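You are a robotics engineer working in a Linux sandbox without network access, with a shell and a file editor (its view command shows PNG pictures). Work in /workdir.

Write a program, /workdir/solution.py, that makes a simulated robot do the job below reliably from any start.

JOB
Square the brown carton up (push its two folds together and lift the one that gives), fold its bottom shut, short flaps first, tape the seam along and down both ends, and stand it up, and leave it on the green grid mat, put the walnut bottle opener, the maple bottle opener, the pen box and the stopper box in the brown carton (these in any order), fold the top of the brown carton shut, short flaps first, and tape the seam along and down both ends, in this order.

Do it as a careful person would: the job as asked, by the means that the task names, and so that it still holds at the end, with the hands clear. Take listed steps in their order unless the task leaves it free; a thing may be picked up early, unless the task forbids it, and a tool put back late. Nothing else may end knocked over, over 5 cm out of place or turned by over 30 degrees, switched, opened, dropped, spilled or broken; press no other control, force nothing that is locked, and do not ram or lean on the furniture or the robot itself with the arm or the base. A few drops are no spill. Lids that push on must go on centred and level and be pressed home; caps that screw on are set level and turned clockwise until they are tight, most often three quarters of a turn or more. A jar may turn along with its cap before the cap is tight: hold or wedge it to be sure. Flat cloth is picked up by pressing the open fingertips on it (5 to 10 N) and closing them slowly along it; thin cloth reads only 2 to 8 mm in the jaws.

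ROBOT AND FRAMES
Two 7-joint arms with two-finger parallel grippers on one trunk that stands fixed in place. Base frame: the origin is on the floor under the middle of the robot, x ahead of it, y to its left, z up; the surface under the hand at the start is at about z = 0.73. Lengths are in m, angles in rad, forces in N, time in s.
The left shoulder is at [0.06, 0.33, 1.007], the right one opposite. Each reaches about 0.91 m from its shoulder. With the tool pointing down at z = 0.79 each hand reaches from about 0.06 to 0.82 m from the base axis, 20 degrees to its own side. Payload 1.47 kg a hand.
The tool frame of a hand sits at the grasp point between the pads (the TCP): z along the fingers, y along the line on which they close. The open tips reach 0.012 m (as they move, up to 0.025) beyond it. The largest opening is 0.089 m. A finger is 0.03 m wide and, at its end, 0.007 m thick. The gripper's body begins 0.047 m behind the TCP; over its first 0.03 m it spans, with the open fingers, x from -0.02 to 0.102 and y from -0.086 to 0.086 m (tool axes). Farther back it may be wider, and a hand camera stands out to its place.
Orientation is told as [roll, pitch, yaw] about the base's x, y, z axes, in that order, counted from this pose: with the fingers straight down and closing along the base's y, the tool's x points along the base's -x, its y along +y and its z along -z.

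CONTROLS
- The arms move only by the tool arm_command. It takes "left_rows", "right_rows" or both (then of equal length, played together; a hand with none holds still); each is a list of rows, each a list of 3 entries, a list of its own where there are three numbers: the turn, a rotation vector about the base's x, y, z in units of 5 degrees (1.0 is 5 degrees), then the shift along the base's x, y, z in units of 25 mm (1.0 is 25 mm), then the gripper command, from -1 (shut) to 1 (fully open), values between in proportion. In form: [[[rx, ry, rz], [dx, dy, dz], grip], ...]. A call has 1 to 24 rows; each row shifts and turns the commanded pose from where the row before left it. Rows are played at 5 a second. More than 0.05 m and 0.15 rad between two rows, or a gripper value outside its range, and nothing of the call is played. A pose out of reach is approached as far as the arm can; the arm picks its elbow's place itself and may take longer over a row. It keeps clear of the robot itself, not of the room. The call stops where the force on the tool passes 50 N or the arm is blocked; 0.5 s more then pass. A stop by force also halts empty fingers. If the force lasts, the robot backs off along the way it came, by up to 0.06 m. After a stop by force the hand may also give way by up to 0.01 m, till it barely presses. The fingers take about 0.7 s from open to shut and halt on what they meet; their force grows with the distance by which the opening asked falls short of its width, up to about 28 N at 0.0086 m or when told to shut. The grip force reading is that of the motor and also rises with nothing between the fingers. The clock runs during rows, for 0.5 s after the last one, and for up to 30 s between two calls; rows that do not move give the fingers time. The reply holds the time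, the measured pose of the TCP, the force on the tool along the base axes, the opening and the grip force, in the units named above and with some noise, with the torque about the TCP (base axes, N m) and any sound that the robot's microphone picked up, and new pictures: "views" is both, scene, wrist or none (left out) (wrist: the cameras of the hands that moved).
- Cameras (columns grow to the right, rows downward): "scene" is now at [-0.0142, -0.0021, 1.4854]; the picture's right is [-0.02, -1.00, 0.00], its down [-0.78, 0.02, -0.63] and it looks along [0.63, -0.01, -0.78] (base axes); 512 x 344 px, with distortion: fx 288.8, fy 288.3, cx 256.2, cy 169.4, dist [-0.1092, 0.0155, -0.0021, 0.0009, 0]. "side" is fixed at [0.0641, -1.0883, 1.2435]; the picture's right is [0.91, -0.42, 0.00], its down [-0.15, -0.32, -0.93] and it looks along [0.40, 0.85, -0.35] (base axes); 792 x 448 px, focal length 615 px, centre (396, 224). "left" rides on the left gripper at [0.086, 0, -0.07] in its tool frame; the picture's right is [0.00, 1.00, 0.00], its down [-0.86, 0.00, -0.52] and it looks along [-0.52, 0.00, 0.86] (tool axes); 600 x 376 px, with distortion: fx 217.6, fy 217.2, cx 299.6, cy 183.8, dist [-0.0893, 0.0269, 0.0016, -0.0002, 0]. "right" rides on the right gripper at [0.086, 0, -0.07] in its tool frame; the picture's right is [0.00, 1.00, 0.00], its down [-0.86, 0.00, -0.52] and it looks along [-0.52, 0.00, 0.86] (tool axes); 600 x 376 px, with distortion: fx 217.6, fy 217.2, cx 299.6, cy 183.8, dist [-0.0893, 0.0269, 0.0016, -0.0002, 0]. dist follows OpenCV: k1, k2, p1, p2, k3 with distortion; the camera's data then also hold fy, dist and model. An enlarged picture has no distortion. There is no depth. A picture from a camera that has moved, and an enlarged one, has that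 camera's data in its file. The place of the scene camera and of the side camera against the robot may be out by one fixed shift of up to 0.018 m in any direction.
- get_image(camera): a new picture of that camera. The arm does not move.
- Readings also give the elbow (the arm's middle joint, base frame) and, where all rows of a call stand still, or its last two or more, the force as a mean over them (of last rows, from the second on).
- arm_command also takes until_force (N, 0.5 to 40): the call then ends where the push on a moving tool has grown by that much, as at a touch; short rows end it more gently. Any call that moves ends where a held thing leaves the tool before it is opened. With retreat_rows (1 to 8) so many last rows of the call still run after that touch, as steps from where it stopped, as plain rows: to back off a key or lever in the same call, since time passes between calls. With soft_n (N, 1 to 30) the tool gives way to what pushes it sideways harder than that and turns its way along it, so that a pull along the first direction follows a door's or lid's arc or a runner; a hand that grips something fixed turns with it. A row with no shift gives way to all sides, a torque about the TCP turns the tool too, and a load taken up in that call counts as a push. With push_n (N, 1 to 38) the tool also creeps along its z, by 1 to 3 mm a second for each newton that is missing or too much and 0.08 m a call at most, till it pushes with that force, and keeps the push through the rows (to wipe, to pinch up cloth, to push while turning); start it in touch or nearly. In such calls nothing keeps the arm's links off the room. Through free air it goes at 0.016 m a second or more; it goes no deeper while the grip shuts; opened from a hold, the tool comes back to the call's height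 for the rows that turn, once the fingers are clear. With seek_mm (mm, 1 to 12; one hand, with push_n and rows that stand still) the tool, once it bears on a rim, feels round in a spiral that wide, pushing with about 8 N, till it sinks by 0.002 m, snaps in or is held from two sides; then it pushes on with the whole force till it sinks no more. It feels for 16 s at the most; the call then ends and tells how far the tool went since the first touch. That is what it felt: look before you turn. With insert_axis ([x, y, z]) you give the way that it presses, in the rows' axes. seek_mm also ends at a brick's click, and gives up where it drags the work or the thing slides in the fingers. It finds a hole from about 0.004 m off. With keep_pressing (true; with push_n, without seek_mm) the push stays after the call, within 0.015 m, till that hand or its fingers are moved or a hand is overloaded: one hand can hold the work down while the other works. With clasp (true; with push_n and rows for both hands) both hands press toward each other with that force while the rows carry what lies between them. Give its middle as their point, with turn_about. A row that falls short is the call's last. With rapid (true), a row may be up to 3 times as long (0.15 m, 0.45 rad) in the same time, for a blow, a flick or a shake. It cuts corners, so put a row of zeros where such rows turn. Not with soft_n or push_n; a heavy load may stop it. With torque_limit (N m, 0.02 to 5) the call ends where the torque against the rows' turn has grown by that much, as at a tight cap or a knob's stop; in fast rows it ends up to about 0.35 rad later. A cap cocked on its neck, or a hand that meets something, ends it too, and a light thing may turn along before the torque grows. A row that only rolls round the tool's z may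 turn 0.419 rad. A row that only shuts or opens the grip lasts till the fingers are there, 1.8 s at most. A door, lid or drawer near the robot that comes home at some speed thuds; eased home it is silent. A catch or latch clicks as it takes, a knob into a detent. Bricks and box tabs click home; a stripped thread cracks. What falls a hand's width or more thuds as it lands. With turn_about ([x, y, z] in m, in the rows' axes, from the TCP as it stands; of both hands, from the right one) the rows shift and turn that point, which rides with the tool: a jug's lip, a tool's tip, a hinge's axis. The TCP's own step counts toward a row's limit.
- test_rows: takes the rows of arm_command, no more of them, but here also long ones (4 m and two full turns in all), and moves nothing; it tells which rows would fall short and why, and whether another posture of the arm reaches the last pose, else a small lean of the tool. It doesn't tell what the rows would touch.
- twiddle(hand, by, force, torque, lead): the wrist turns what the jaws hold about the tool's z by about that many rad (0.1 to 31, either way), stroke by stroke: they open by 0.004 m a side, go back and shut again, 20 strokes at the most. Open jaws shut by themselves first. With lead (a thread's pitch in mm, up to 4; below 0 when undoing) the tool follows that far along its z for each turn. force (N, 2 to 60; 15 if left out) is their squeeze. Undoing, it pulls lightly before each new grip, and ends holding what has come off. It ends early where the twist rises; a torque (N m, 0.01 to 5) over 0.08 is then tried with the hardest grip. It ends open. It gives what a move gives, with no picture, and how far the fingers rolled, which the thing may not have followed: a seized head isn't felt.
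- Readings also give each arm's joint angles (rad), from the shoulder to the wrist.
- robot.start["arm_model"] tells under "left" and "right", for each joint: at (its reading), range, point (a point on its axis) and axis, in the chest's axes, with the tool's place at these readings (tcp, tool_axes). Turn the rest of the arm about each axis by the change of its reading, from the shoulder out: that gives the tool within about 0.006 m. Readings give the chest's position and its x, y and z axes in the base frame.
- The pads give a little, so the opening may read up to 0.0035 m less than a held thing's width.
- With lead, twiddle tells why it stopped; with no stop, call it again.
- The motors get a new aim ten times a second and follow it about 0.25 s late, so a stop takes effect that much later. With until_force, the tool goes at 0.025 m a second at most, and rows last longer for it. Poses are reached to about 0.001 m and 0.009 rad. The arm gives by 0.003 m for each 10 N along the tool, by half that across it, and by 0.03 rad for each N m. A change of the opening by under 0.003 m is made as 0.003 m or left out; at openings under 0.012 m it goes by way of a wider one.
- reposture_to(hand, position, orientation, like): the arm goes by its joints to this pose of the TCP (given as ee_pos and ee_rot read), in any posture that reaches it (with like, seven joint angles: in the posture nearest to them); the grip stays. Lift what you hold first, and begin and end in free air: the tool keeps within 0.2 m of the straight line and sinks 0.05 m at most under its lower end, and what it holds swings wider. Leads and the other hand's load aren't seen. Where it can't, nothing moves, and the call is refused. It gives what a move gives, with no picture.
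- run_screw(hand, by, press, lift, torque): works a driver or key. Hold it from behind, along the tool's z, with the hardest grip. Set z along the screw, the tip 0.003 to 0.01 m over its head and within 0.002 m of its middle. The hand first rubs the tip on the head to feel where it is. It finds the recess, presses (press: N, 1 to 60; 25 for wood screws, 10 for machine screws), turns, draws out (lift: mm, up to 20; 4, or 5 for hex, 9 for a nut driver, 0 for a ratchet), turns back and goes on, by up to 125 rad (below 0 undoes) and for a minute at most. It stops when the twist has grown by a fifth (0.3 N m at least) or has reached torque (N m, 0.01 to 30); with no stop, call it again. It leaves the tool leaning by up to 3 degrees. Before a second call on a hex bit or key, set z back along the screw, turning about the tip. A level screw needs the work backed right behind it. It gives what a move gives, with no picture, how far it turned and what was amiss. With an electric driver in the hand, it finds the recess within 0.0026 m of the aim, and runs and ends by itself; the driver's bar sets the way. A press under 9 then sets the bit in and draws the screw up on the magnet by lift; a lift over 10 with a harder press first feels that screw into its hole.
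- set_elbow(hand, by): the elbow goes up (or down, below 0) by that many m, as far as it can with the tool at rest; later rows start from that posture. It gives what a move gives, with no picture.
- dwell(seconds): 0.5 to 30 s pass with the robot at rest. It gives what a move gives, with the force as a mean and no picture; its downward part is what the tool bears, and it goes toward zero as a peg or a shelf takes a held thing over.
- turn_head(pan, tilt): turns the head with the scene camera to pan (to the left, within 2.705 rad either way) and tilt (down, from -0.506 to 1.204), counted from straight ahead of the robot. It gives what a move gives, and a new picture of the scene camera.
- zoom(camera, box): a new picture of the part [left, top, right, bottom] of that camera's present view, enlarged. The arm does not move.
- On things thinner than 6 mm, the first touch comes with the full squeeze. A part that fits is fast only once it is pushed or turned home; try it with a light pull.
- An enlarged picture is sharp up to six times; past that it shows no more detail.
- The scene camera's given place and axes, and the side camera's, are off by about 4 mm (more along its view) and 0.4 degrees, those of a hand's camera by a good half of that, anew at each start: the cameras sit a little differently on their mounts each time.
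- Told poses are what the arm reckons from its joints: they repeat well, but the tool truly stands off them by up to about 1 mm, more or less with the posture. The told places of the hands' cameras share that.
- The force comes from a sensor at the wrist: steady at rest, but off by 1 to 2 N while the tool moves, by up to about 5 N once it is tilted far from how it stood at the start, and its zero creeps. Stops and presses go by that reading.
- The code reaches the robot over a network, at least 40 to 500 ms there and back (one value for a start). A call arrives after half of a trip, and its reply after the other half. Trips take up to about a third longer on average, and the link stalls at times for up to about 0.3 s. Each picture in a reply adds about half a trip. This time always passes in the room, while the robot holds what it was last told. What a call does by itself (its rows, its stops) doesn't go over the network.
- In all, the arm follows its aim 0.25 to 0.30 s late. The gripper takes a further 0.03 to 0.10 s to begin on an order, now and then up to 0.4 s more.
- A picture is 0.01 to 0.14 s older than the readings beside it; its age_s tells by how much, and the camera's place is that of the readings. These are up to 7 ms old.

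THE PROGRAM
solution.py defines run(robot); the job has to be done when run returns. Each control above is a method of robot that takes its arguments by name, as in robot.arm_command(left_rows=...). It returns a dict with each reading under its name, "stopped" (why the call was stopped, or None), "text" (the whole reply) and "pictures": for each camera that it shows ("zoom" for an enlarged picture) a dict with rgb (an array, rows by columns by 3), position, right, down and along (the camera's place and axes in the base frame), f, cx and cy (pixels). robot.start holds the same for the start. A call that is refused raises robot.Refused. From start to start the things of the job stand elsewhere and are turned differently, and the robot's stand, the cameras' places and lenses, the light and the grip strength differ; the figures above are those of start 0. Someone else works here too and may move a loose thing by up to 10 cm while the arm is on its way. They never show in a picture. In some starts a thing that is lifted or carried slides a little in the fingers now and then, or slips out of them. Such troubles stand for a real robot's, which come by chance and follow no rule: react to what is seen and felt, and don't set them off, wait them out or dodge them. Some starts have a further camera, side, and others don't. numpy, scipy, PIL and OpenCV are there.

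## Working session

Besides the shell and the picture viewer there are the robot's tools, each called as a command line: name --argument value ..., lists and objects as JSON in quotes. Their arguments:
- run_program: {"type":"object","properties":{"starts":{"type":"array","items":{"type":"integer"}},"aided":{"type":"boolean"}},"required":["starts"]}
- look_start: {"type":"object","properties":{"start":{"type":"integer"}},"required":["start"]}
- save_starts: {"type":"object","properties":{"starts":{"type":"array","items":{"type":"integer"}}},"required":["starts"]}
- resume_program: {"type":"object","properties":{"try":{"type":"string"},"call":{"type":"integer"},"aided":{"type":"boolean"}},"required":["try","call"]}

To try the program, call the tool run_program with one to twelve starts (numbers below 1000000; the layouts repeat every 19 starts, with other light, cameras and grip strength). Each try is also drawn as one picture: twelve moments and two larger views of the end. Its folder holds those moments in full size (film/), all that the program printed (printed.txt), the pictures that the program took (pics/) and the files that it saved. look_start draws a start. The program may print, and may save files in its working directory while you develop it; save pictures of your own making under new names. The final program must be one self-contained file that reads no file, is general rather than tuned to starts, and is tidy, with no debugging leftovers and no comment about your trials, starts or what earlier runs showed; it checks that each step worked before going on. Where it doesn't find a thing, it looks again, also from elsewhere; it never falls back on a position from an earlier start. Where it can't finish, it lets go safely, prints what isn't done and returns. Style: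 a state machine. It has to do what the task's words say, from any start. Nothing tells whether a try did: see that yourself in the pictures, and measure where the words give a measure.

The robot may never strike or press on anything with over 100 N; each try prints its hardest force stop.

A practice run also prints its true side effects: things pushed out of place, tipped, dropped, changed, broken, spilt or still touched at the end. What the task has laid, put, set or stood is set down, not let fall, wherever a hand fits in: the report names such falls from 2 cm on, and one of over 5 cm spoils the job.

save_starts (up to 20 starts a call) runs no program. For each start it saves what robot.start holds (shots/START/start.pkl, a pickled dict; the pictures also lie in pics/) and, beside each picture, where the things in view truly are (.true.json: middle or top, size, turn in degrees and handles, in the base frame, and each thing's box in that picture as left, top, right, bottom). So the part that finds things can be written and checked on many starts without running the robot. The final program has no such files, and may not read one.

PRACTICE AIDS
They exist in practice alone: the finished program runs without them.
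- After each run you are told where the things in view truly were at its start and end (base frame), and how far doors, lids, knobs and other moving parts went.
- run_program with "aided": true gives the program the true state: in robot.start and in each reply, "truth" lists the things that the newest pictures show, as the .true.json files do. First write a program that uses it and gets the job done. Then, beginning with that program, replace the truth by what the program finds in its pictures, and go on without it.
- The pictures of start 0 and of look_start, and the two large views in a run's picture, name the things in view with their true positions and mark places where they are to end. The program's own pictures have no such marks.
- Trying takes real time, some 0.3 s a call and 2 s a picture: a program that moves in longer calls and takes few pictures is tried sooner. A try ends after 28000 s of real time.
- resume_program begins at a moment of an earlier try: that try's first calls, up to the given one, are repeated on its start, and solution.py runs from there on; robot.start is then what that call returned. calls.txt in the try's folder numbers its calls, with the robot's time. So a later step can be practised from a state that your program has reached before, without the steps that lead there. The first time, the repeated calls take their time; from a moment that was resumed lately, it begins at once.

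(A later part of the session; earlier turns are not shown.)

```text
truly, at the start (base frame, m): brown carton middle [0.494, -0.11, 0.732], turned -74.0 degrees; green grid mat top [0.538, -0.21, 0.73], turned -90.0 degrees; walnut bottle opener middle [0.477, 0.09, 0.741], turned -67.0 degrees; brown carton inside top [0.453, -0.121, 0.808], turned -74.0 degrees; maple bottle opener middle [0.51, 0.238, 0.741], turned 153.0 degrees; pen box middle [0.648, 0.09, 0.743], turned 175.0 degrees; stopper box middle [0.744, 0.119, 0.749], turned -105.0 degrees; brown carton front bottom flap middle [0.411, -0.134, 0.732], turned to 0.0 degrees (shut 90.0, open 0.0); brown carton back bottom flap middle [0.452, -0.278, 0.741], turned to 0.0 degrees (shut 90.0, open 0.0); brown carton left bottom flap middle [0.405, -0.099, 0.738], turned to 0.0 degrees (shut 90.0, open 0.0); brown carton back wall middle [0.535, -0.254, 0.741], turned to 178.0 degrees (shut 90.0, open 0.0); brown carton left wall middle [0.484, -0.076, 0.738], turned to 2.0 degrees (shut 90.0, open 0.0); brown carton right bottom flap middle [0.465, -0.31, 0.734], turned to -0.0 degrees (shut 90.0, open 0.0); brown carton right wall middle [0.544, -0.288, 0.734], turned to 2.0 degrees (shut 90.0, open 0.0); brown carton left top flap middle [0.564, -0.054, 0.738], turned to 0.0 degrees (shut 90.0, open 0.0); brown carton front top flap middle [0.577, -0.086, 0.732], turned to 0.0 degrees (shut 90.0, open 0.0)
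truly, at the end (base frame, m): brown carton middle [0.615, -0.135, 0.78], turned -78.0 degrees; green grid mat top [0.538, -0.21, 0.73], turned -90.0 degrees; walnut bottle opener middle [0.54, -0.195, 0.77], turned -160.0 degrees; brown carton inside top [0.54, -0.151, 0.738], turned -78.0 degrees; maple bottle opener middle [0.538, -0.195, 0.748], turned 18.0 degrees; pen box middle [0.532, -0.18, 0.794], turned -161.0 degrees; stopper box middle [0.558, -0.098, 0.756], turned 109.0 degrees; catcher bottom middle [0.588, 0.627, 0.762], turned -90.0 degrees
truly, parts that move: brown carton front bottom flap turns from 90 (shut) to 0 (open) degrees: 0 at the start, 0 to 90.3 on the way, 90 at the end; brown carton back bottom flap turns from 90 (shut) to 0 (open) degrees: 0 at the start, -13.2 to 90.3 on the way, 90 at the end; brown carton left bottom flap turns from 90 (shut) to 0 (open) degrees: 0 at the start, -0.2 to 90.5 on the way, 89.7 at the end; brown carton back wall turns from 90 (shut) to 0 (open) degrees: 178 at the start, 45 to 178 on the way, 90.2 at the end; brown carton left wall turns from 90 (shut) to 0 (open) degrees: 2 at the start, 2 to 135 on the way, 89.8 at the end; brown carton right bottom flap turns from 90 (shut) to 0 (open) degrees: -0 at the start, -0 to 91.2 on the way, 89.7 at the end; brown carton right wall turns from 90 (shut) to 0 (open) degrees: 2 at the start, 2 to 135 on the way, 89.8 at the end; brown carton left top flap turns from 90 (shut) to 0 (open) degrees: 0 at the start, -1.4 to 91 on the way, 89.8 at the end
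0:survey 11:find_things 16:make_room 17:square 36:upend 45:overfold 54:short_flaps 63:long_flaps 71:shut 76:take_gun 84:lift_gun 89:first_end 110:seam 116:last_end 121:down_end 126:leave_seam 131:put_gun 141:check_tape 149:turn_over 165:seek_good 172:pick 179:stow 191:pick 198:stow 211:pick 218:stow 230:pick 237:stow 250:short_flaps 259:long_flaps 267:shut 272:take_gun 280:lift_gun 285:first_end 306:seam 318:last_end 323:down_end 328:leave_seam 333:put_gun 343:check_tape 351:finish !! The job is done.
real 860

start 192: the program ran to its end; ended at 925 s after 379 calls; force stops 0; side effects: none; picture: runs/092_start192/film.png
truly, at the start (base frame, m): brown carton middle [0.638, -0.185, 0.732], turned -90.0 degrees; green grid mat top [0.638, -0.26, 0.73], turned -90.0 degrees; walnut bottle opener middle [0.573, 0.005, 0.741], turned -90.0 degrees; brown carton inside top [0.596, -0.185, 0.808], turned -90.0 degrees; maple bottle opener middle [0.601, 0.136, 0.741], turned 178.0 degrees; pen box middle [0.745, 0.128, 0.743], turned 96.0 degrees; stopper box middle [0.705, -0.003, 0.749], turned 33.0 degrees; brown carton front bottom flap middle [0.552, -0.185, 0.732], turned to 0.0 degrees (shut 90.0, open 0.0); brown carton left bottom flap middle [0.556, -0.15, 0.738], turned to 0.0 degrees (shut 90.0, open 0.0); brown carton back bottom flap middle [0.552, -0.335, 0.741], turned to 0.0 degrees (shut 90.0, open 0.0); brown carton right bottom flap middle [0.556, -0.37, 0.734], turned to -0.0 degrees (shut 90.0, open 0.0); brown carton left wall middle [0.638, -0.15, 0.738], turned to 2.0 degrees (shut 90.0, open 0.0); brown carton back wall middle [0.638, -0.335, 0.741], turned to 178.0 degrees (shut 90.0, open 0.0); brown carton right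 wall middle [0.638, -0.37, 0.734], turned to 2.0 degrees (shut 90.0, open 0.0); brown carton left top flap middle [0.72, -0.15, 0.738], turned to 0.0 degrees (shut 90.0, open 0.0); brown carton front top flap middle [0.724, -0.185, 0.732], turned to 0.0 degrees (shut 90.0, open 0.0)
truly, at the end (base frame, m): brown carton middle [0.661, -0.189, 0.78], turned -78.0 degrees; green grid mat top [0.638, -0.26, 0.73], turned -90.0 degrees; walnut bottle opener middle [0.584, -0.246, 0.77], turned -160.0 degrees; brown carton inside top [0.586, -0.205, 0.738], turned -78.0 degrees; maple bottle opener middle [0.585, -0.245, 0.748], turned -156.0 degrees; pen box middle [0.579, -0.232, 0.794], turned 19.0 degrees; stopper box middle [0.608, -0.149, 0.756], turned -71.0 degrees
truly, parts that move: brown carton front bottom flap turns from 90 (shut) to 0 (open) degrees: 0 at the start, 0 to 90.3 on the way, 90 at the end; brown carton left bottom flap turns from 90 (shut) to 0 (open) degrees: 0 at the start, -0.2 to 90.9 on the way, 89.7 at the end; brown carton back bottom flap turns from 90 (shut) to 0 (open) degrees: 0 at the start, -13.8 to 90.3 on the way, 90 at the end; brown carton right bottom flap turns from 90 (shut) to 0 (open) degrees: -0 at the start, -0.3 to 91.4 on the way, 89.7 at the end; brown carton left wall turns from 90 (shut) to 0 (open) degrees: 2 at the start, 2 to 135 on the way, 89.8 at the end; brown carton back wall turns from 90 (shut) to 0 (open) degrees: 178 at the start, 45 to 178 on the way, 90.2 at the end; brown carton right wall turns from 90 (shut) to 0 (open) degrees: 2 at the start, 2 to 135 on the way, 89.8 at the end; brown carton left top flap turns from 90 (shut) to 0 (open) degrees: 0 at the start, -1.4 to 90.6 on the way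, 89.9 at the end
0:survey 12:find_things 17:make_room 26:make_room 27:square 46:upend 55:overfold 64:short_flaps 73:long_flaps 81:shut 86:take_gun 94:lift_gun 99:first_end 119:seam 126:last_end 131:down_end 137:leave_seam 142:put_gun 152:check_tape 160:turn_over 176:seek_good 183:pick 190:stow 202:pick 206:pick 213:fetch 220:pick 227:stow 240:pick 247:stow 259:pick 266:stow 279:short_flaps 288:long_flaps 296:shut 301:take_gun 309:lift_gun 314:first_end 334:seam 343:last_end 348:down_end 354:leave_seam 359:put_gun 369:check_tape 377:finish !! The job is done.
real 939

start 193: the program ran to its end; ended at 874 s after 357 calls; force stops 0; side effects: none; picture: runs/092_start193/film.png
truly, at the start (base frame, m): brown carton middle [0.53, -0.025, 0.732], turned -68.0 degrees; green grid mat top [0.538, -0.11, 0.73], turned -90.0 degrees; walnut bottle opener middle [0.499, 0.157, 0.741], turned -81.0 degrees; brown carton inside top [0.491, -0.041, 0.808], turned -68.0 degrees; maple bottle opener middle [0.472, 0.258, 0.741], turned -93.0 degrees; pen box middle [0.603, 0.205, 0.743], turned -180.0 degrees; stopper box middle [0.685, 0.183, 0.749], turned -121.0 degrees; brown carton back bottom flap middle [0.506, -0.196, 0.741], turned to 0.0 degrees (shut 90.0, open 0.0); brown carton front bottom flap middle [0.45, -0.057, 0.732], turned to 0.0 degrees (shut 90.0, open 0.0); brown carton right bottom flap middle [0.522, -0.228, 0.734], turned to -0.0 degrees (shut 90.0, open 0.0); brown carton left bottom flap middle [0.441, -0.023, 0.738], turned to 0.0 degrees (shut 90.0, open 0.0); brown carton back wall middle [0.586, -0.164, 0.741], turned to 178.0 degrees (shut 90.0, open 0.0); brown carton left wall middle [0.517, 0.007, 0.738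], turned to 2.0 degrees (shut 90.0, open 0.0); brown carton back top flap middle [0.666, -0.132, 0.741], turned to 0.0 degrees (shut 90.0, open 0.0); brown carton right top flap middle [0.675, -0.167, 0.734], turned to -0.0 degrees (shut 90.0, open 0.0); brown carton front top flap middle [0.61, 0.007, 0.732], turned to 0.0 degrees (shut 90.0, open 0.0)
truly, at the end (base frame, m): brown carton middle [0.616, -0.132, 0.78], turned -77.0 degrees; green grid mat top [0.538, -0.11, 0.73], turned -90.0 degrees; walnut bottle opener middle [0.538, -0.19, 0.77], turned -159.0 degrees; brown carton inside top [0.541, -0.149, 0.738], turned -77.0 degrees; maple bottle opener middle [0.54, -0.193, 0.748], turned -157.0 degrees; pen box middle [0.533, -0.176, 0.794], turned -160.0 degrees; stopper box middle [0.558, -0.092, 0.756], turned 109.0 degrees
truly, parts that move: brown carton back bottom flap turns from 90 (shut) to 0 (open) degrees: 0 at the start, -14.8 to 90.3 on the way, 90 at the end; brown carton front bottom flap turns from 90 (shut) to 0 (open) degrees: 0 at the start, 0 to 90.3 on the way, 90 at the end; brown carton right bottom flap turns from 90 (shut) to 0 (open) degrees: -0 at the start, -0.9 to 90.6 on the way, 89.7 at the end; brown carton left bottom flap turns from 90 (shut) to 0 (open) degrees: 0 at the start, -0.3 to 90.6 on the way, 89.7 at the end; brown carton back wall turns from 90 (shut) to 0 (open) degrees: 178 at the start, 45 to 178 on the way, 90.2 at the end; brown carton left wall turns from 90 (shut) to 0 (open) degrees: 2 at the start, 2 to 135 on the way, 89.8 at the end; brown carton back top flap turns from 90 (shut) to 0 (open) degrees: 0 at the start, -1.8 to 90.3 on the way, 90.2 at the end; brown carton right top flap turns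 from 90 (shut) to 0 (open) degrees: -0 at the start, -0 to 91.6 on the way, 89.9 at the end
0:survey 11:find_things 16:make_room 25:make_room 26:square 45:upend 54:overfold 63:short_flaps 72:long_flaps 80:shut 85:take_gun 93:lift_gun 98:first_end 117:seam 123:last_end 128:down_end 133:leave_seam 138:put_gun 148:check_tape 156:turn_over 172:seek_good 179:pick 186:stow 198:pick 205:stow 218:pick 225:stow 239:pick 246:stow 259:short_flaps 268:long_flaps 276:shut 280:take_gun 288:lift_gun 293:first_end 314:seam 322:last_end 326:down_end 332:leave_seam 337:put_gun 347:check_tape 355:finish !! The job is done.
real 868

start 194: the program ran to its end; ended at 1263 s after 630 calls; force stops 0; side effects: none; picture: runs/092_start194/film.png
truly, at the start (base frame, m): brown carton middle [0.538, 0.015, 0.732], turned -90.0 degrees; green grid mat top [0.538, -0.06, 0.73], turned -90.0 degrees; walnut bottle opener middle [0.473, 0.205, 0.741], turned -90.0 degrees; brown carton inside top [0.496, 0.015, 0.808], turned -90.0 degrees; maple bottle opener middle [0.433, 0.366, 0.741], turned -88.0 degrees; pen box middle [0.603, 0.255, 0.743], turned -180.0 degrees; stopper box middle [0.693, 0.27, 0.749], turned -122.0 degrees; brown carton back bottom flap middle [0.452, -0.135, 0.741], turned to 0.0 degrees (shut 90.0, open 0.0); brown carton back wall middle [0.538, -0.135, 0.741], turned to 178.0 degrees (shut 90.0, open 0.0); brown carton front bottom flap middle [0.452, 0.015, 0.732], turned to 0.0 degrees (shut 90.0, open 0.0); brown carton left bottom flap middle [0.456, 0.05, 0.738], turned to 0.0 degrees (shut 90.0, open 0.0); brown carton back top flap middle [0.624, -0.135, 0.741], turned to 0.0 degrees (shut 90.0, open 0.0); brown carton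 left wall middle [0.538, 0.05, 0.738], turned to 2.0 degrees (shut 90.0, open 0.0); brown carton front top flap middle [0.624, 0.015, 0.732], turned to 0.0 degrees (shut 90.0, open 0.0); brown carton left top flap middle [0.62, 0.05, 0.738], turned to 0.0 degrees (shut 90.0, open 0.0); red tape gun middle [0.562, -0.373, 0.759], turned 5.0 degrees
truly, at the end (base frame, m): brown carton middle [0.622, -0.081, 0.78], turned -76.0 degrees; green grid mat top [0.538, -0.06, 0.73], turned -90.0 degrees; walnut bottle opener middle [0.512, 0.104, 0.741], turned -153.0 degrees; brown carton inside top [0.547, -0.099, 0.738], turned -76.0 degrees; maple bottle opener middle [0.548, -0.144, 0.748], turned -157.0 degrees; pen box middle [0.603, 0.255, 0.743], turned -180.0 degrees; stopper box middle [0.569, -0.042, 0.756], turned 110.0 degrees
truly, parts that move: brown carton back bottom flap turns from 90 (shut) to 0 (open) degrees: 0 at the start, -13 to 90.3 on the way, 90 at the end; brown carton back wall turns from 90 (shut) to 0 (open) degrees: 178 at the start, 45 to 178 on the way, 90.5 at the end; brown carton front bottom flap turns from 90 (shut) to 0 (open) degrees: 0 at the start, 0 to 90.3 on the way, 90 at the end; brown carton left bottom flap turns from 90 (shut) to 0 (open) degrees: 0 at the start, 0 to 91.4 on the way, 89.7 at the end; brown carton back top flap turns from 90 (shut) to 0 (open) degrees: 0 at the start, -0.5 to 3.3 on the way, -0.5 at the end; brown carton left wall turns from 90 (shut) to 0 (open) degrees: 2 at the start, 2 to 135 on the way, 89.5 at the end; brown carton front top flap turns from 90 (shut) to 0 (open) degrees: 0 at the start, -1.5 to 1.3 on the way, -1.4 at the end; brown carton left top flap turns from 90 (shut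) to 0 (open) degrees: 0 at the start, -1.4 to 0 on the way, -1 at the end
f the right hand
89:review_gun 93:take_gun 102:put_gun 110:take_gun 118:lift_gun 123:first_end 146:seam 152:last_end 157:down_end 163:leave_seam !! leave_seam: the tape gun slipped out of the right hand
168:leave_seam 169:review_gun 173:take_gun 180:flip_gun !! flip_gun: the right hand fell short by 0.053 m
183:review_gun 188:take_gun !! take_gun: the right hand did not get hold of the tape gun
196:review_gun 200:take_gun !! take_gun: the right hand did not get hold of the tape gun
208:review_gun 212:take_gun !! take_gun: the right hand did not get hold of the tape gun
220:review_gun 224:take_gun !! take_gun: the right hand did not get hold of the tape gun
232:review_gun 236:take_gun !! take_gun: the right hand did not get hold of the tape gun
244:review_gun 248:take_gun 258:flip_gun 267:review_gun 271:take_gun 280:put_gun 289:check_tape 297:turn_over 313:seek_good 320:pick 327:stow 339:pick 346:stow 359:pick 366:stow !! stow: the walnut bottle opener slipped out of the left hand
370:review_goods 370:review_carton 375:seek_good !! seek_good: the walnut bottle opener was not found
387:review_carton 391:seek_good !! seek_good: the walnut bottle opener was not found
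403:review_carton 407:seek_good !! seek_good: the walnut bottle opener was not found
419:review_carton 423:seek_good !! seek_good: the walnut bottle opener was not found
435:review_carton 439:seek_good !! seek_good: the walnut bottle opener was not found
451:review_carton 455:seek_good !! seek_good: the walnut bottle opener was not found
467:review_carton 471:seek_good !! seek_good: the walnut bottle opener was not found
483:review_carton 487:seek_good !! seek_good: the walnut bottle opener was not found
499:review_carton 503:seek_good !! seek_good: the walnut bottle opener was not found
515:review_carton 519:seek_good !! seek_good: the walnut bottle opener was not found
531:review_carton 535:seek_good !! seek_good: the walnut bottle opener was not found
547:review_carton 551:seek_good !! seek_good: the walnut bottle opener was not found
563:review_carton 567:seek_good !! seek_good: the walnut bottle opener was not found
579:review_carton 583:seek_good !! seek_good: the walnut bottle opener was not found
595:review_carton 599:seek_good !! seek_good: the walnut bottle opener was not found
611:review_carton 615:seek_good !! seek_good: the walnut bottle opener was not found
627:review_carton 627:give_up !! Not done: put the walnut bottle opener in; put the pen box in; fold and tape its top
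real 1219

start 195: the program ran to its end; ended at 841 s after 353 calls; force stops 0; side effects: none; picture: runs/092_start195/film.png
truly, at the start (base frame, m): brown carton middle [0.538, -0.135, 0.732], turned -90.0 degrees; green grid mat top [0.538, -0.21, 0.73], turned -90.0 degrees; walnut bottle opener middle [0.45, 0.056, 0.741], turned 98.0 degrees; brown carton inside top [0.496, -0.135, 0.808], turned -90.0 degrees; maple bottle opener middle [0.453, 0.193, 0.741], turned -171.0 degrees; pen box middle [0.637, 0.089, 0.743], turned -74.0 degrees; stopper box middle [0.71, 0.175, 0.749], turned 7.0 degrees; brown carton back bottom flap middle [0.452, -0.285, 0.741], turned to 0.0 degrees (shut 90.0, open 0.0); brown carton right bottom flap middle [0.456, -0.32, 0.734], turned to -0.0 degrees (shut 90.0, open 0.0); brown carton back wall middle [0.538, -0.285, 0.741], turned to 178.0 degrees (shut 90.0, open 0.0); brown carton front bottom flap middle [0.452, -0.135, 0.732], turned to 0.0 degrees (shut 90.0, open 0.0); brown carton left bottom flap middle [0.456, -0.1, 0.738], turned to 0.0 degrees (shut 90.0, open 0.0); brown carton right wall middle [0.538, -0.32, 0.734], turned to 2.0 degrees (shut 90.0, open 0.0); brown carton left wall middle [0.538, -0.1, 0.738], turned to 2.0 degrees (shut 90.0, open 0.0); brown carton back top flap middle [0.624, -0.285, 0.741], turned to 0.0 degrees (shut 90.0, open 0.0); brown carton right top flap middle [0.62, -0.32, 0.734], turned to -0.0 degrees (shut 90.0, open 0.0)
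truly, at the end (base frame, m): brown carton middle [0.61, -0.13, 0.78], turned -74.0 degrees; green grid mat top [0.538, -0.21, 0.73], turned -90.0 degrees; walnut bottle opener middle [0.536, -0.193, 0.77], turned 18.0 degrees; brown carton inside top [0.536, -0.151, 0.738], turned -74.0 degrees; maple bottle opener middle [0.537, -0.193, 0.748], turned -156.0 degrees; pen box middle [0.53, -0.18, 0.794], turned -158.0 degrees; stopper box middle [0.556, -0.093, 0.756], turned -68.0 degrees; red tape gun middle [0.562, -0.521, 0.759], turned 6.0 degrees; catcher bottom middle [0.588, 0.627, 0.762], turned -90.0 degrees
truly, parts that move: brown carton back bottom flap turns from 90 (shut) to 0 (open) degrees: 0 at the start, -14 to 90.3 on the way, 90 at the end; brown carton right bottom flap turns from 90 (shut) to 0 (open) degrees: -0 at the start, -0.1 to 90.9 on the way, 89.7 at the end; brown carton back wall turns from 90 (shut) to 0 (open) degrees: 178 at the start, 45 to 178 on the way, 90.2 at the end; brown carton front bottom flap turns from 90 (shut) to 0 (open) degrees: 0 at the start, 0 to 90.3 on the way, 90 at the end; brown carton left bottom flap turns from 90 (shut) to 0 (open) degrees: 0 at the start, 0 to 90.4 on the way, 89.7 at the end; brown carton right wall turns from 90 (shut) to 0 (open) degrees: 2 at the start, 2 to 135 on the way, 89.8 at the end; brown carton left wall turns from 90 (shut) to 0 (open) degrees: 2 at the start, 2 to 135 on the way, 89.8 at the end; brown carton back top flap turns from 90 (shut) to 0 (open) degrees: 0 at the start, -2.3 to 90.3 on the way, 90.2 at the end
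0:survey 11:find_things 16:make_room 17:square 36:upend 46:overfold 55:short_flaps 64:long_flaps 72:shut 77:take_gun 85:lift_gun 90:first_end 110:seam 116:last_end 121:down_end 127:leave_seam 133:put_gun 143:check_tape 151:turn_over 167:seek_good 174:pick 181:stow 193:pick 200:stow 213:pick 220:stow 232:pick 239:stow 252:short_flaps 261:long_flaps 269:shut 274:take_gun 282:lift_gun 287:first_end 308:seam 316:last_end 321:down_end 327:leave_seam 333:put_gun 343:check_tape 351:finish !! The job is done.
real 840

start 196: the program ran to its end; ended at 952 s after 385 calls; force stops 0; side effects: none; picture: runs/092_start196/film.png
truly, at the start (base frame, m): brown carton middle [0.548, -0.13, 0.732], turned -67.0 degrees; green grid mat top [0.538, -0.21, 0.73], turned -90.0 degrees; walnut bottle opener middle [0.474, 0.089, 0.741], turned -154.0 degrees; brown carton inside top [0.509, -0.147, 0.808], turned -67.0 degrees; maple bottle opener middle [0.463, 0.24, 0.741], turned 170.0 degrees; pen box middle [0.575, 0.112, 0.743], turned -167.0 degrees; stopper box middle [0.829, 0.031, 0.749], turned -12.0 degrees; brown carton back bottom flap middle [0.526, -0.302, 0.741], turned to 0.0 degrees (shut 90.0, open 0.0); brown carton right bottom flap middle [0.544, -0.333, 0.734], turned to -0.0 degrees (shut 90.0, open 0.0); brown carton back wall middle [0.606, -0.268, 0.741], turned to 178.0 degrees (shut 90.0, open 0.0); red tape gun middle [0.538, -0.48, 0.759], turned -4.0 degrees; brown carton front bottom flap middle [0.468, -0.164, 0.732], turned to 0.0 degrees (shut 90.0, open 0.0); brown carton back top flap middle [0.686, -0.235, 0.741], turned to 0.0 degrees (shut 90.0, open 0.0); brown carton left bottom flap middle [0.458, -0.13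, 0.738], turned to 0.0 degrees (shut 90.0, open 0.0); brown carton left wall middle [0.534, -0.098, 0.738], turned to 2.0 degrees (shut 90.0, open 0.0); brown carton front top flap middle [0.628, -0.097, 0.732], turned to 0.0 degrees (shut 90.0, open 0.0)
truly, at the end (base frame, m): brown carton middle [0.625, -0.13, 0.78], turned -78.0 degrees; green grid mat top [0.538, -0.21, 0.73], turned -90.0 degrees; walnut bottle opener middle [0.549, -0.188, 0.77], turned -161.0 degrees; brown carton inside top [0.55, -0.146, 0.738], turned -78.0 degrees; maple bottle opener middle [0.55, -0.192, 0.748], turned -162.0 degrees; pen box middle [0.543, -0.172, 0.794], turned -160.0 degrees; stopper box middle [0.57, -0.091, 0.756], turned -70.0 degrees; red tape gun middle [0.54, -0.478, 0.759], turned -3.0 degrees; catcher bottom middle [0.588, 0.627, 0.762], turned -90.0 degrees
truly, parts that move: brown carton back bottom flap turns from 90 (shut) to 0 (open) degrees: 0 at the start, -14.5 to 90.3 on the way, 90 at the end; brown carton right bottom flap turns from 90 (shut) to 0 (open) degrees: -0 at the start, -0.1 to 92.9 on the way, 89.7 at the end; brown carton back wall turns from 90 (shut) to 0 (open) degrees: 178 at the start, 45 to 178 on the way, 90.2 at the end; brown carton front bottom flap turns from 90 (shut) to 0 (open) degrees: 0 at the start, 0 to 90.3 on the way, 90 at the end; brown carton back top flap turns from 90 (shut) to 0 (open) degrees: 0 at the start, -1.5 to 90.3 on the way, 90.2 at the end; brown carton left bottom flap turns from 90 (shut) to 0 (open) degrees: 0 at the start, 0 to 92.4 on the way, 89.7 at the end; brown carton left wall turns from 90 (shut) to 0 (open) degrees: 2 at the start, 2 to 135 on the way, 89.8 at the end; brown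 carton front top flap turns from 90 (shut) to 0 (open) degrees: 0 at the start, -1.5 to 90.3 on the way, 90.2 at the end
0:survey 11:find_things 16:make_room 17:square 36:upend 45:overfold 54:short_flaps 63:long_flaps 71:shut 76:take_gun 84:lift_gun 89:first_end 108:seam 116:last_end 121:down_end 128:leave_seam 134:put_gun 144:check_tape 152:turn_over 168:seek_good 175:pick 182:stow 194:pick 201:fetch !! fetch: the stopper box slipped out of the left hand
203:review_goods 203:review_carton 208:seek_good 215:pick 222:fetch 228:pick 235:stow 248:pick 255:stow 267:pick 274:stow 287:short_flaps 296:long_flaps 304:shut 308:take_gun 316:lift_gun 321:first_end 341:seam 349:last_end 354:down_end 360:leave_seam 365:put_gun 375:check_tape 383:finish !! The job is done.
real 968

start 197: the program ran to its end; ended at 844 s after 368 calls; force stops 0; side effects: none; picture: runs/092_start197/film.png
truly, at the start (base frame, m): brown carton middle [0.656, -0.108, 0.732], turned -74.0 degrees; green grid mat top [0.638, -0.11, 0.73], turned -90.0 degrees; walnut bottle opener middle [0.553, 0.14, 0.741], turned -100.0 degrees; brown carton inside top [0.616, -0.119, 0.808], turned -74.0 degrees; maple bottle opener middle [0.493, 0.262, 0.741], turned -4.0 degrees; pen box middle [0.696, 0.325, 0.743], turned -122.0 degrees; stopper box middle [0.732, 0.174, 0.749], turned -133.0 degrees; brown carton back bottom flap middle [0.615, -0.276, 0.741], turned to 0.0 degrees (shut 90.0, open 0.0); brown carton front bottom flap middle [0.573, -0.132, 0.732], turned to 0.0 degrees (shut 90.0, open 0.0); brown carton left bottom flap middle [0.567, -0.097, 0.738], turned to 0.0 degrees (shut 90.0, open 0.0); brown carton back wall middle [0.698, -0.251, 0.741],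 turned to 178.0 degrees (shut 90.0, open 0.0); brown carton left wall middle [0.646, -0.074, 0.738], turned to 2.0 degrees (shut 90.0, open 0.0); brown carton back top flap middle [0.781, -0.227, 0.741], turned to 0.0 degrees (shut 90.0, open 0.0); brown carton front top flap middle [0.739, -0.083, 0.732], turned to 0.0 degrees (shut 90.0, open 0.0); brown carton left top flap middle [0.726, -0.051, 0.738], turned to 0.0 degrees (shut 90.0, open 0.0); red tape gun middle [0.651, -0.436, 0.759], turned -17.0 degrees
truly, at the end (base frame, m): brown carton middle [0.664, -0.134, 0.78], turned -78.0 degrees; green grid mat top [0.638, -0.11, 0.73], turned -90.0 degrees; walnut bottle opener middle [0.587, -0.191, 0.77], turned -162.0 degrees; brown carton inside top [0.589, -0.15, 0.738], turned -78.0 degrees; maple bottle opener middle [0.587, -0.194, 0.748], turned 22.0 degrees; pen box middle [0.581, -0.179, 0.794], turned -161.0 degrees; stopper box middle [0.606, -0.094, 0.756], turned -70.0 degrees
truly, parts that move: brown carton back bottom flap turns from 90 (shut) to 0 (open) degrees: 0 at the start, -13.6 to 90.3 on the way, 90 at the end; brown carton front bottom flap turns from 90 (shut) to 0 (open) degrees: 0 at the start, 0 to 90.3 on the way, 90 at the end; brown carton left bottom flap turns from 90 (shut) to 0 (open) degrees: 0 at the start, -0.4 to 91.4 on the way, 89.7 at the end; brown carton back wall turns from 90 (shut) to 0 (open) degrees: 178 at the start, 45 to 178 on the way, 90.2 at the end; brown carton left wall turns from 90 (shut) to 0 (open) degrees: 2 at the start, 2 to 135 on the way, 89.8 at the end; brown carton back top flap turns from 90 (shut) to 0 (open) degrees: 0 at the start, -1.6 to 90.3 on the way, 90.2 at the end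; brown carton front top flap turns from 90 (shut) to 0 (open) degrees: 0 at the start, -1.6 to 90.3 on the way, 90.2 at the end; brown carton left top flap turns from 90 (shut) to 0 (open) degrees: 0 at the start, -1.4 to 90.9 on the way, 89.8 at the end
0:survey 13:find_things 18:make_room 28:make_room 29:square 48:upend 57:overfold 66:short_flaps 75:long_flaps 83:shut 88:take_gun 96:lift_gun 103:first_end 123:seam 130:last_end 135:down_end 141:leave_seam 146:put_gun 156:check_tape 164:turn_over 180:seek_good 187:pick 194:stow 206:pick 213:stow 226:pick 233:stow 245:pick 252:stow 265:short_flaps 274:long_flaps 282:shut 287:take_gun 295:lift_gun 302:first_end 323:seam 332:last_end 337:down_end 343:leave_seam 348:put_gun 358:check_tape 366:finish !! The job is done.
real 845

start 198: the program ran to its end; ended at 850 s after 373 calls; force stops 0; side effects: none; picture: runs/092_start198/film.png
truly, at the start (base frame, m): brown carton middle [0.506, -0.077, 0.732], turned -78.0 degrees; green grid mat top [0.588, -0.16, 0.73], turned -90.0 degrees; walnut bottle opener middle [0.638, 0.102, 0.741], turned -171.0 degrees; brown carton inside top [0.465, -0.086, 0.808], turned -78.0 degrees; maple bottle opener middle [0.474, 0.156, 0.741], turned -179.0 degrees; pen box middle [0.723, 0.275, 0.743], turned -102.0 degrees; stopper box middle [0.577, 0.287, 0.749], turned -58.0 degrees; brown carton back bottom flap middle [0.454, -0.242, 0.741], turned to 0.0 degrees (shut 90.0, open 0.0); brown carton right bottom flap middle [0.465, -0.276, 0.734], turned to -0.0 degrees (shut 90.0, open 0.0); brown carton front bottom flap middle [0.422, -0.096, 0.732], turned to 0.0 degrees (shut 90.0, open 0.0); brown carton back wall middle [0.538, -0.223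, 0.741], turned to 178.0 degrees (shut 90.0, open 0.0); brown carton left bottom flap middle [0.418, -0.061, 0.738], turned to 0.0 degrees (shut 90.0, open 0.0); brown carton right wall middle [0.546, -0.258, 0.734], turned to 2.0 degrees (shut 90.0, open 0.0); brown carton left wall middle [0.498, -0.043, 0.738], turned to 2.0 degrees (shut 90.0, open 0.0); brown carton back top flap middle [0.623, -0.205, 0.741], turned to 0.0 degrees (shut 90.0, open 0.0); brown carton left top flap middle [0.579, -0.025, 0.738], turned to 0.0 degrees (shut 90.0, open 0.0)
truly, at the end (base frame, m): brown carton middle [0.62, -0.133, 0.78], turned -78.0 degrees; green grid mat top [0.588, -0.16, 0.73], turned -90.0 degrees; walnut bottle opener middle [0.543, -0.189, 0.77], turned -160.0 degrees; brown carton inside top [0.545, -0.149, 0.738], turned -78.0 degrees; maple bottle opener middle [0.543, -0.19, 0.748], turned -158.0 degrees; pen box middle [0.536, -0.174, 0.794], turned -162.0 degrees; stopper box middle [0.568, -0.092, 0.756], turned -71.0 degrees
truly, parts that move: brown carton back bottom flap turns from 90 (shut) to 0 (open) degrees: 0 at the start, -13.8 to 90.3 on the way, 90 at the end; brown carton right bottom flap turns from 90 (shut) to 0 (open) degrees: -0 at the start, -0 to 91.2 on the way, 89.7 at the end; brown carton front bottom flap turns from 90 (shut) to 0 (open) degrees: 0 at the start, 0 to 90.3 on the way, 90 at the end; brown carton back wall turns from 90 (shut) to 0 (open) degrees: 178 at the start, 45 to 178 on the way, 90.2 at the end; brown carton left bottom flap turns from 90 (shut) to 0 (open) degrees: 0 at the start, -0.1 to 91.2 on the way, 89.7 at the end; brown carton right wall turns from 90 (shut) to 0 (open) degrees: 2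 at the start, 2 to 135 on the way, 89.8 at the end; brown carton left wall turns from 90 (shut) to 0 (open) degrees: 2 at the start, 2 to 135 on the way, 89.8 at the end; brown carton back top flap turns from 90 (shut) to 0 (open) degrees: 0 at the start, -1.7 to 90.3 on the way, 90.2 at the end
0:survey 11:find_things 16:make_room 17:square 36:upend 46:overfold 55:short_flaps 64:long_flaps 72:shut 77:take_gun 85:lift_gun 90:first_end 109:seam 116:last_end 121:down_end 127:leave_seam 133:put_gun 143:check_tape 151:turn_over 167:seek_good 174:pick 181:stow 193:pick 200:stow 213:pick !! pick: the walnut bottle opener slipped out of the left hand
221:review_goods 221:review_carton 226:seek_good 233:pick 240:stow 252:pick 259:stow 274:short_flaps 283:long_flaps 291:shut 295:take_gun 303:lift_gun 308:first_end 328:seam 337:last_end 342:down_end 348:leave_seam 353:put_gun 363:check_tape 371:finish !! The job is done.
real 854

start 199: the program ran to its end; ended at 841 s after 358 calls; force stops 0; side effects: none; picture: runs/092_start199/film.png
truly, at the start (base frame, m): brown carton middle [0.545, -0.201, 0.732], turned -94.0 degrees; green grid mat top [0.538, -0.26, 0.73], turned -90.0 degrees; walnut bottle opener middle [0.472, 0.018, 0.741], turned -94.0 degrees; brown carton inside top [0.503, -0.198, 0.808], turned -94.0 degrees; maple bottle opener middle [0.509, 0.13, 0.741], turned -18.0 degrees; pen box middle [0.616, 0.041, 0.743], turned 180.0 degrees; stopper box middle [0.7, 0.08, 0.749], turned -99.0 degrees; brown carton front bottom flap middle [0.459, -0.194, 0.732], turned to 0.0 degrees (shut 90.0, open 0.0); brown carton left bottom flap middle [0.466, -0.16, 0.738], turned to 0.0 degrees (shut 90.0, open 0.0); brown carton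 back bottom flap middle [0.448, -0.344, 0.741], turned to 0.0 degrees (shut 90.0, open 0.0); brown carton left wall middle [0.548, -0.166, 0.738], turned to 2.0 degrees (shut 90.0, open 0.0); brown carton back wall middle [0.534, -0.351, 0.741], turned to 178.0 degrees (shut 90.0, open 0.0); brown carton left top flap middle [0.63, -0.173, 0.738], turned to 0.0 degrees (shut 90.0, open 0.0); brown carton front top flap middle [0.631, -0.208, 0.732], turned to 0.0 degrees (shut 90.0, open 0.0); brown carton back top flap middle [0.62, -0.357, 0.741], turned to 0.0 degrees (shut 90.0, open 0.0); red tape gun middle [0.56, -0.559, 0.759], turned 0.0 degrees
truly, at the end (base frame, m): brown carton middle [0.62, -0.163, 0.78], turned -79.0 degrees; green grid mat top [0.538, -0.26, 0.73], turned -90.0 degrees; walnut bottle opener middle [0.543, -0.217, 0.77], turned -162.0 degrees; brown carton inside top [0.545, -0.179, 0.738], turned -79.0 degrees; maple bottle opener middle [0.542, -0.218, 0.748], turned 16.0 degrees; pen box middle [0.533, -0.204, 0.793], turned -162.0 degrees; stopper box middle [0.563, -0.124, 0.756], turned 109.0 degrees; red tape gun middle [0.563, -0.559, 0.759], turned 0.0 degrees; catcher bottom middle [0.588, 0.577, 0.762], turned -90.0 degrees; notched catcher side middle [0.588, 0.625, 0.766], turned -90.0 degrees
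truly, parts that move: brown carton front bottom flap turns from 90 (shut) to 0 (open) degrees: 0 at the start, 0 to 90.3 on the way, 90 at the end; brown carton left bottom flap turns from 90 (shut) to 0 (open) degrees: 0 at the start, -0.3 to 91.2 on the way, 89.7 at the end; brown carton back bottom flap turns from 90 (shut) to 0 (open) degrees: 0 at the start, -13.7 to 90.3 on the way, 90 at the end; brown carton left wall turns from 90 (shut) to 0 (open) degrees: 2 at the start, 2 to 135 on the way, 89.8 at the end; brown carton back wall turns from 90 (shut) to 0 (open) degrees: 178 at the start, 45 to 178 on the way, 90.2 at the end; brown carton left top flap turns from 90 (shut) to 0 (open) degrees: 0 at the start, -1.4 to 90.6 on the way, 89.9 at the end; brown carton front top flap turns from 90 (shut) to 0 (open) degrees: 0 at the start, -1.4 to 90.3 on the way, 90.2 at the end; brown carton back top flap turns from 90 (shut) to 0 (open) degrees: 0 at the start, -1.7 to 90.3 on the way, 90.2 at the end
0:survey 11:find_things 16:make_room 25:make_room 26:square 45:upend 54:overfold 63:short_flaps 72:long_flaps 80:shut 85:take_gun 93:lift_gun 98:first_end 118:seam 124:last_end 129:down_end 134:leave_seam 139:put_gun 149:check_tape 157:turn_over 173:seek_good 180:pick 187:stow 199:pick 206:stow 219:pick 226:stow 238:pick 245:stow 258:short_flaps 267:long_flaps 275:shut 280:take_gun 288:lift_gun 293:first_end 313:seam 321:last_end 326:down_end 333:leave_seam 338:put_gun 348:check_tape 356:finish !! The job is done.
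real 867
```

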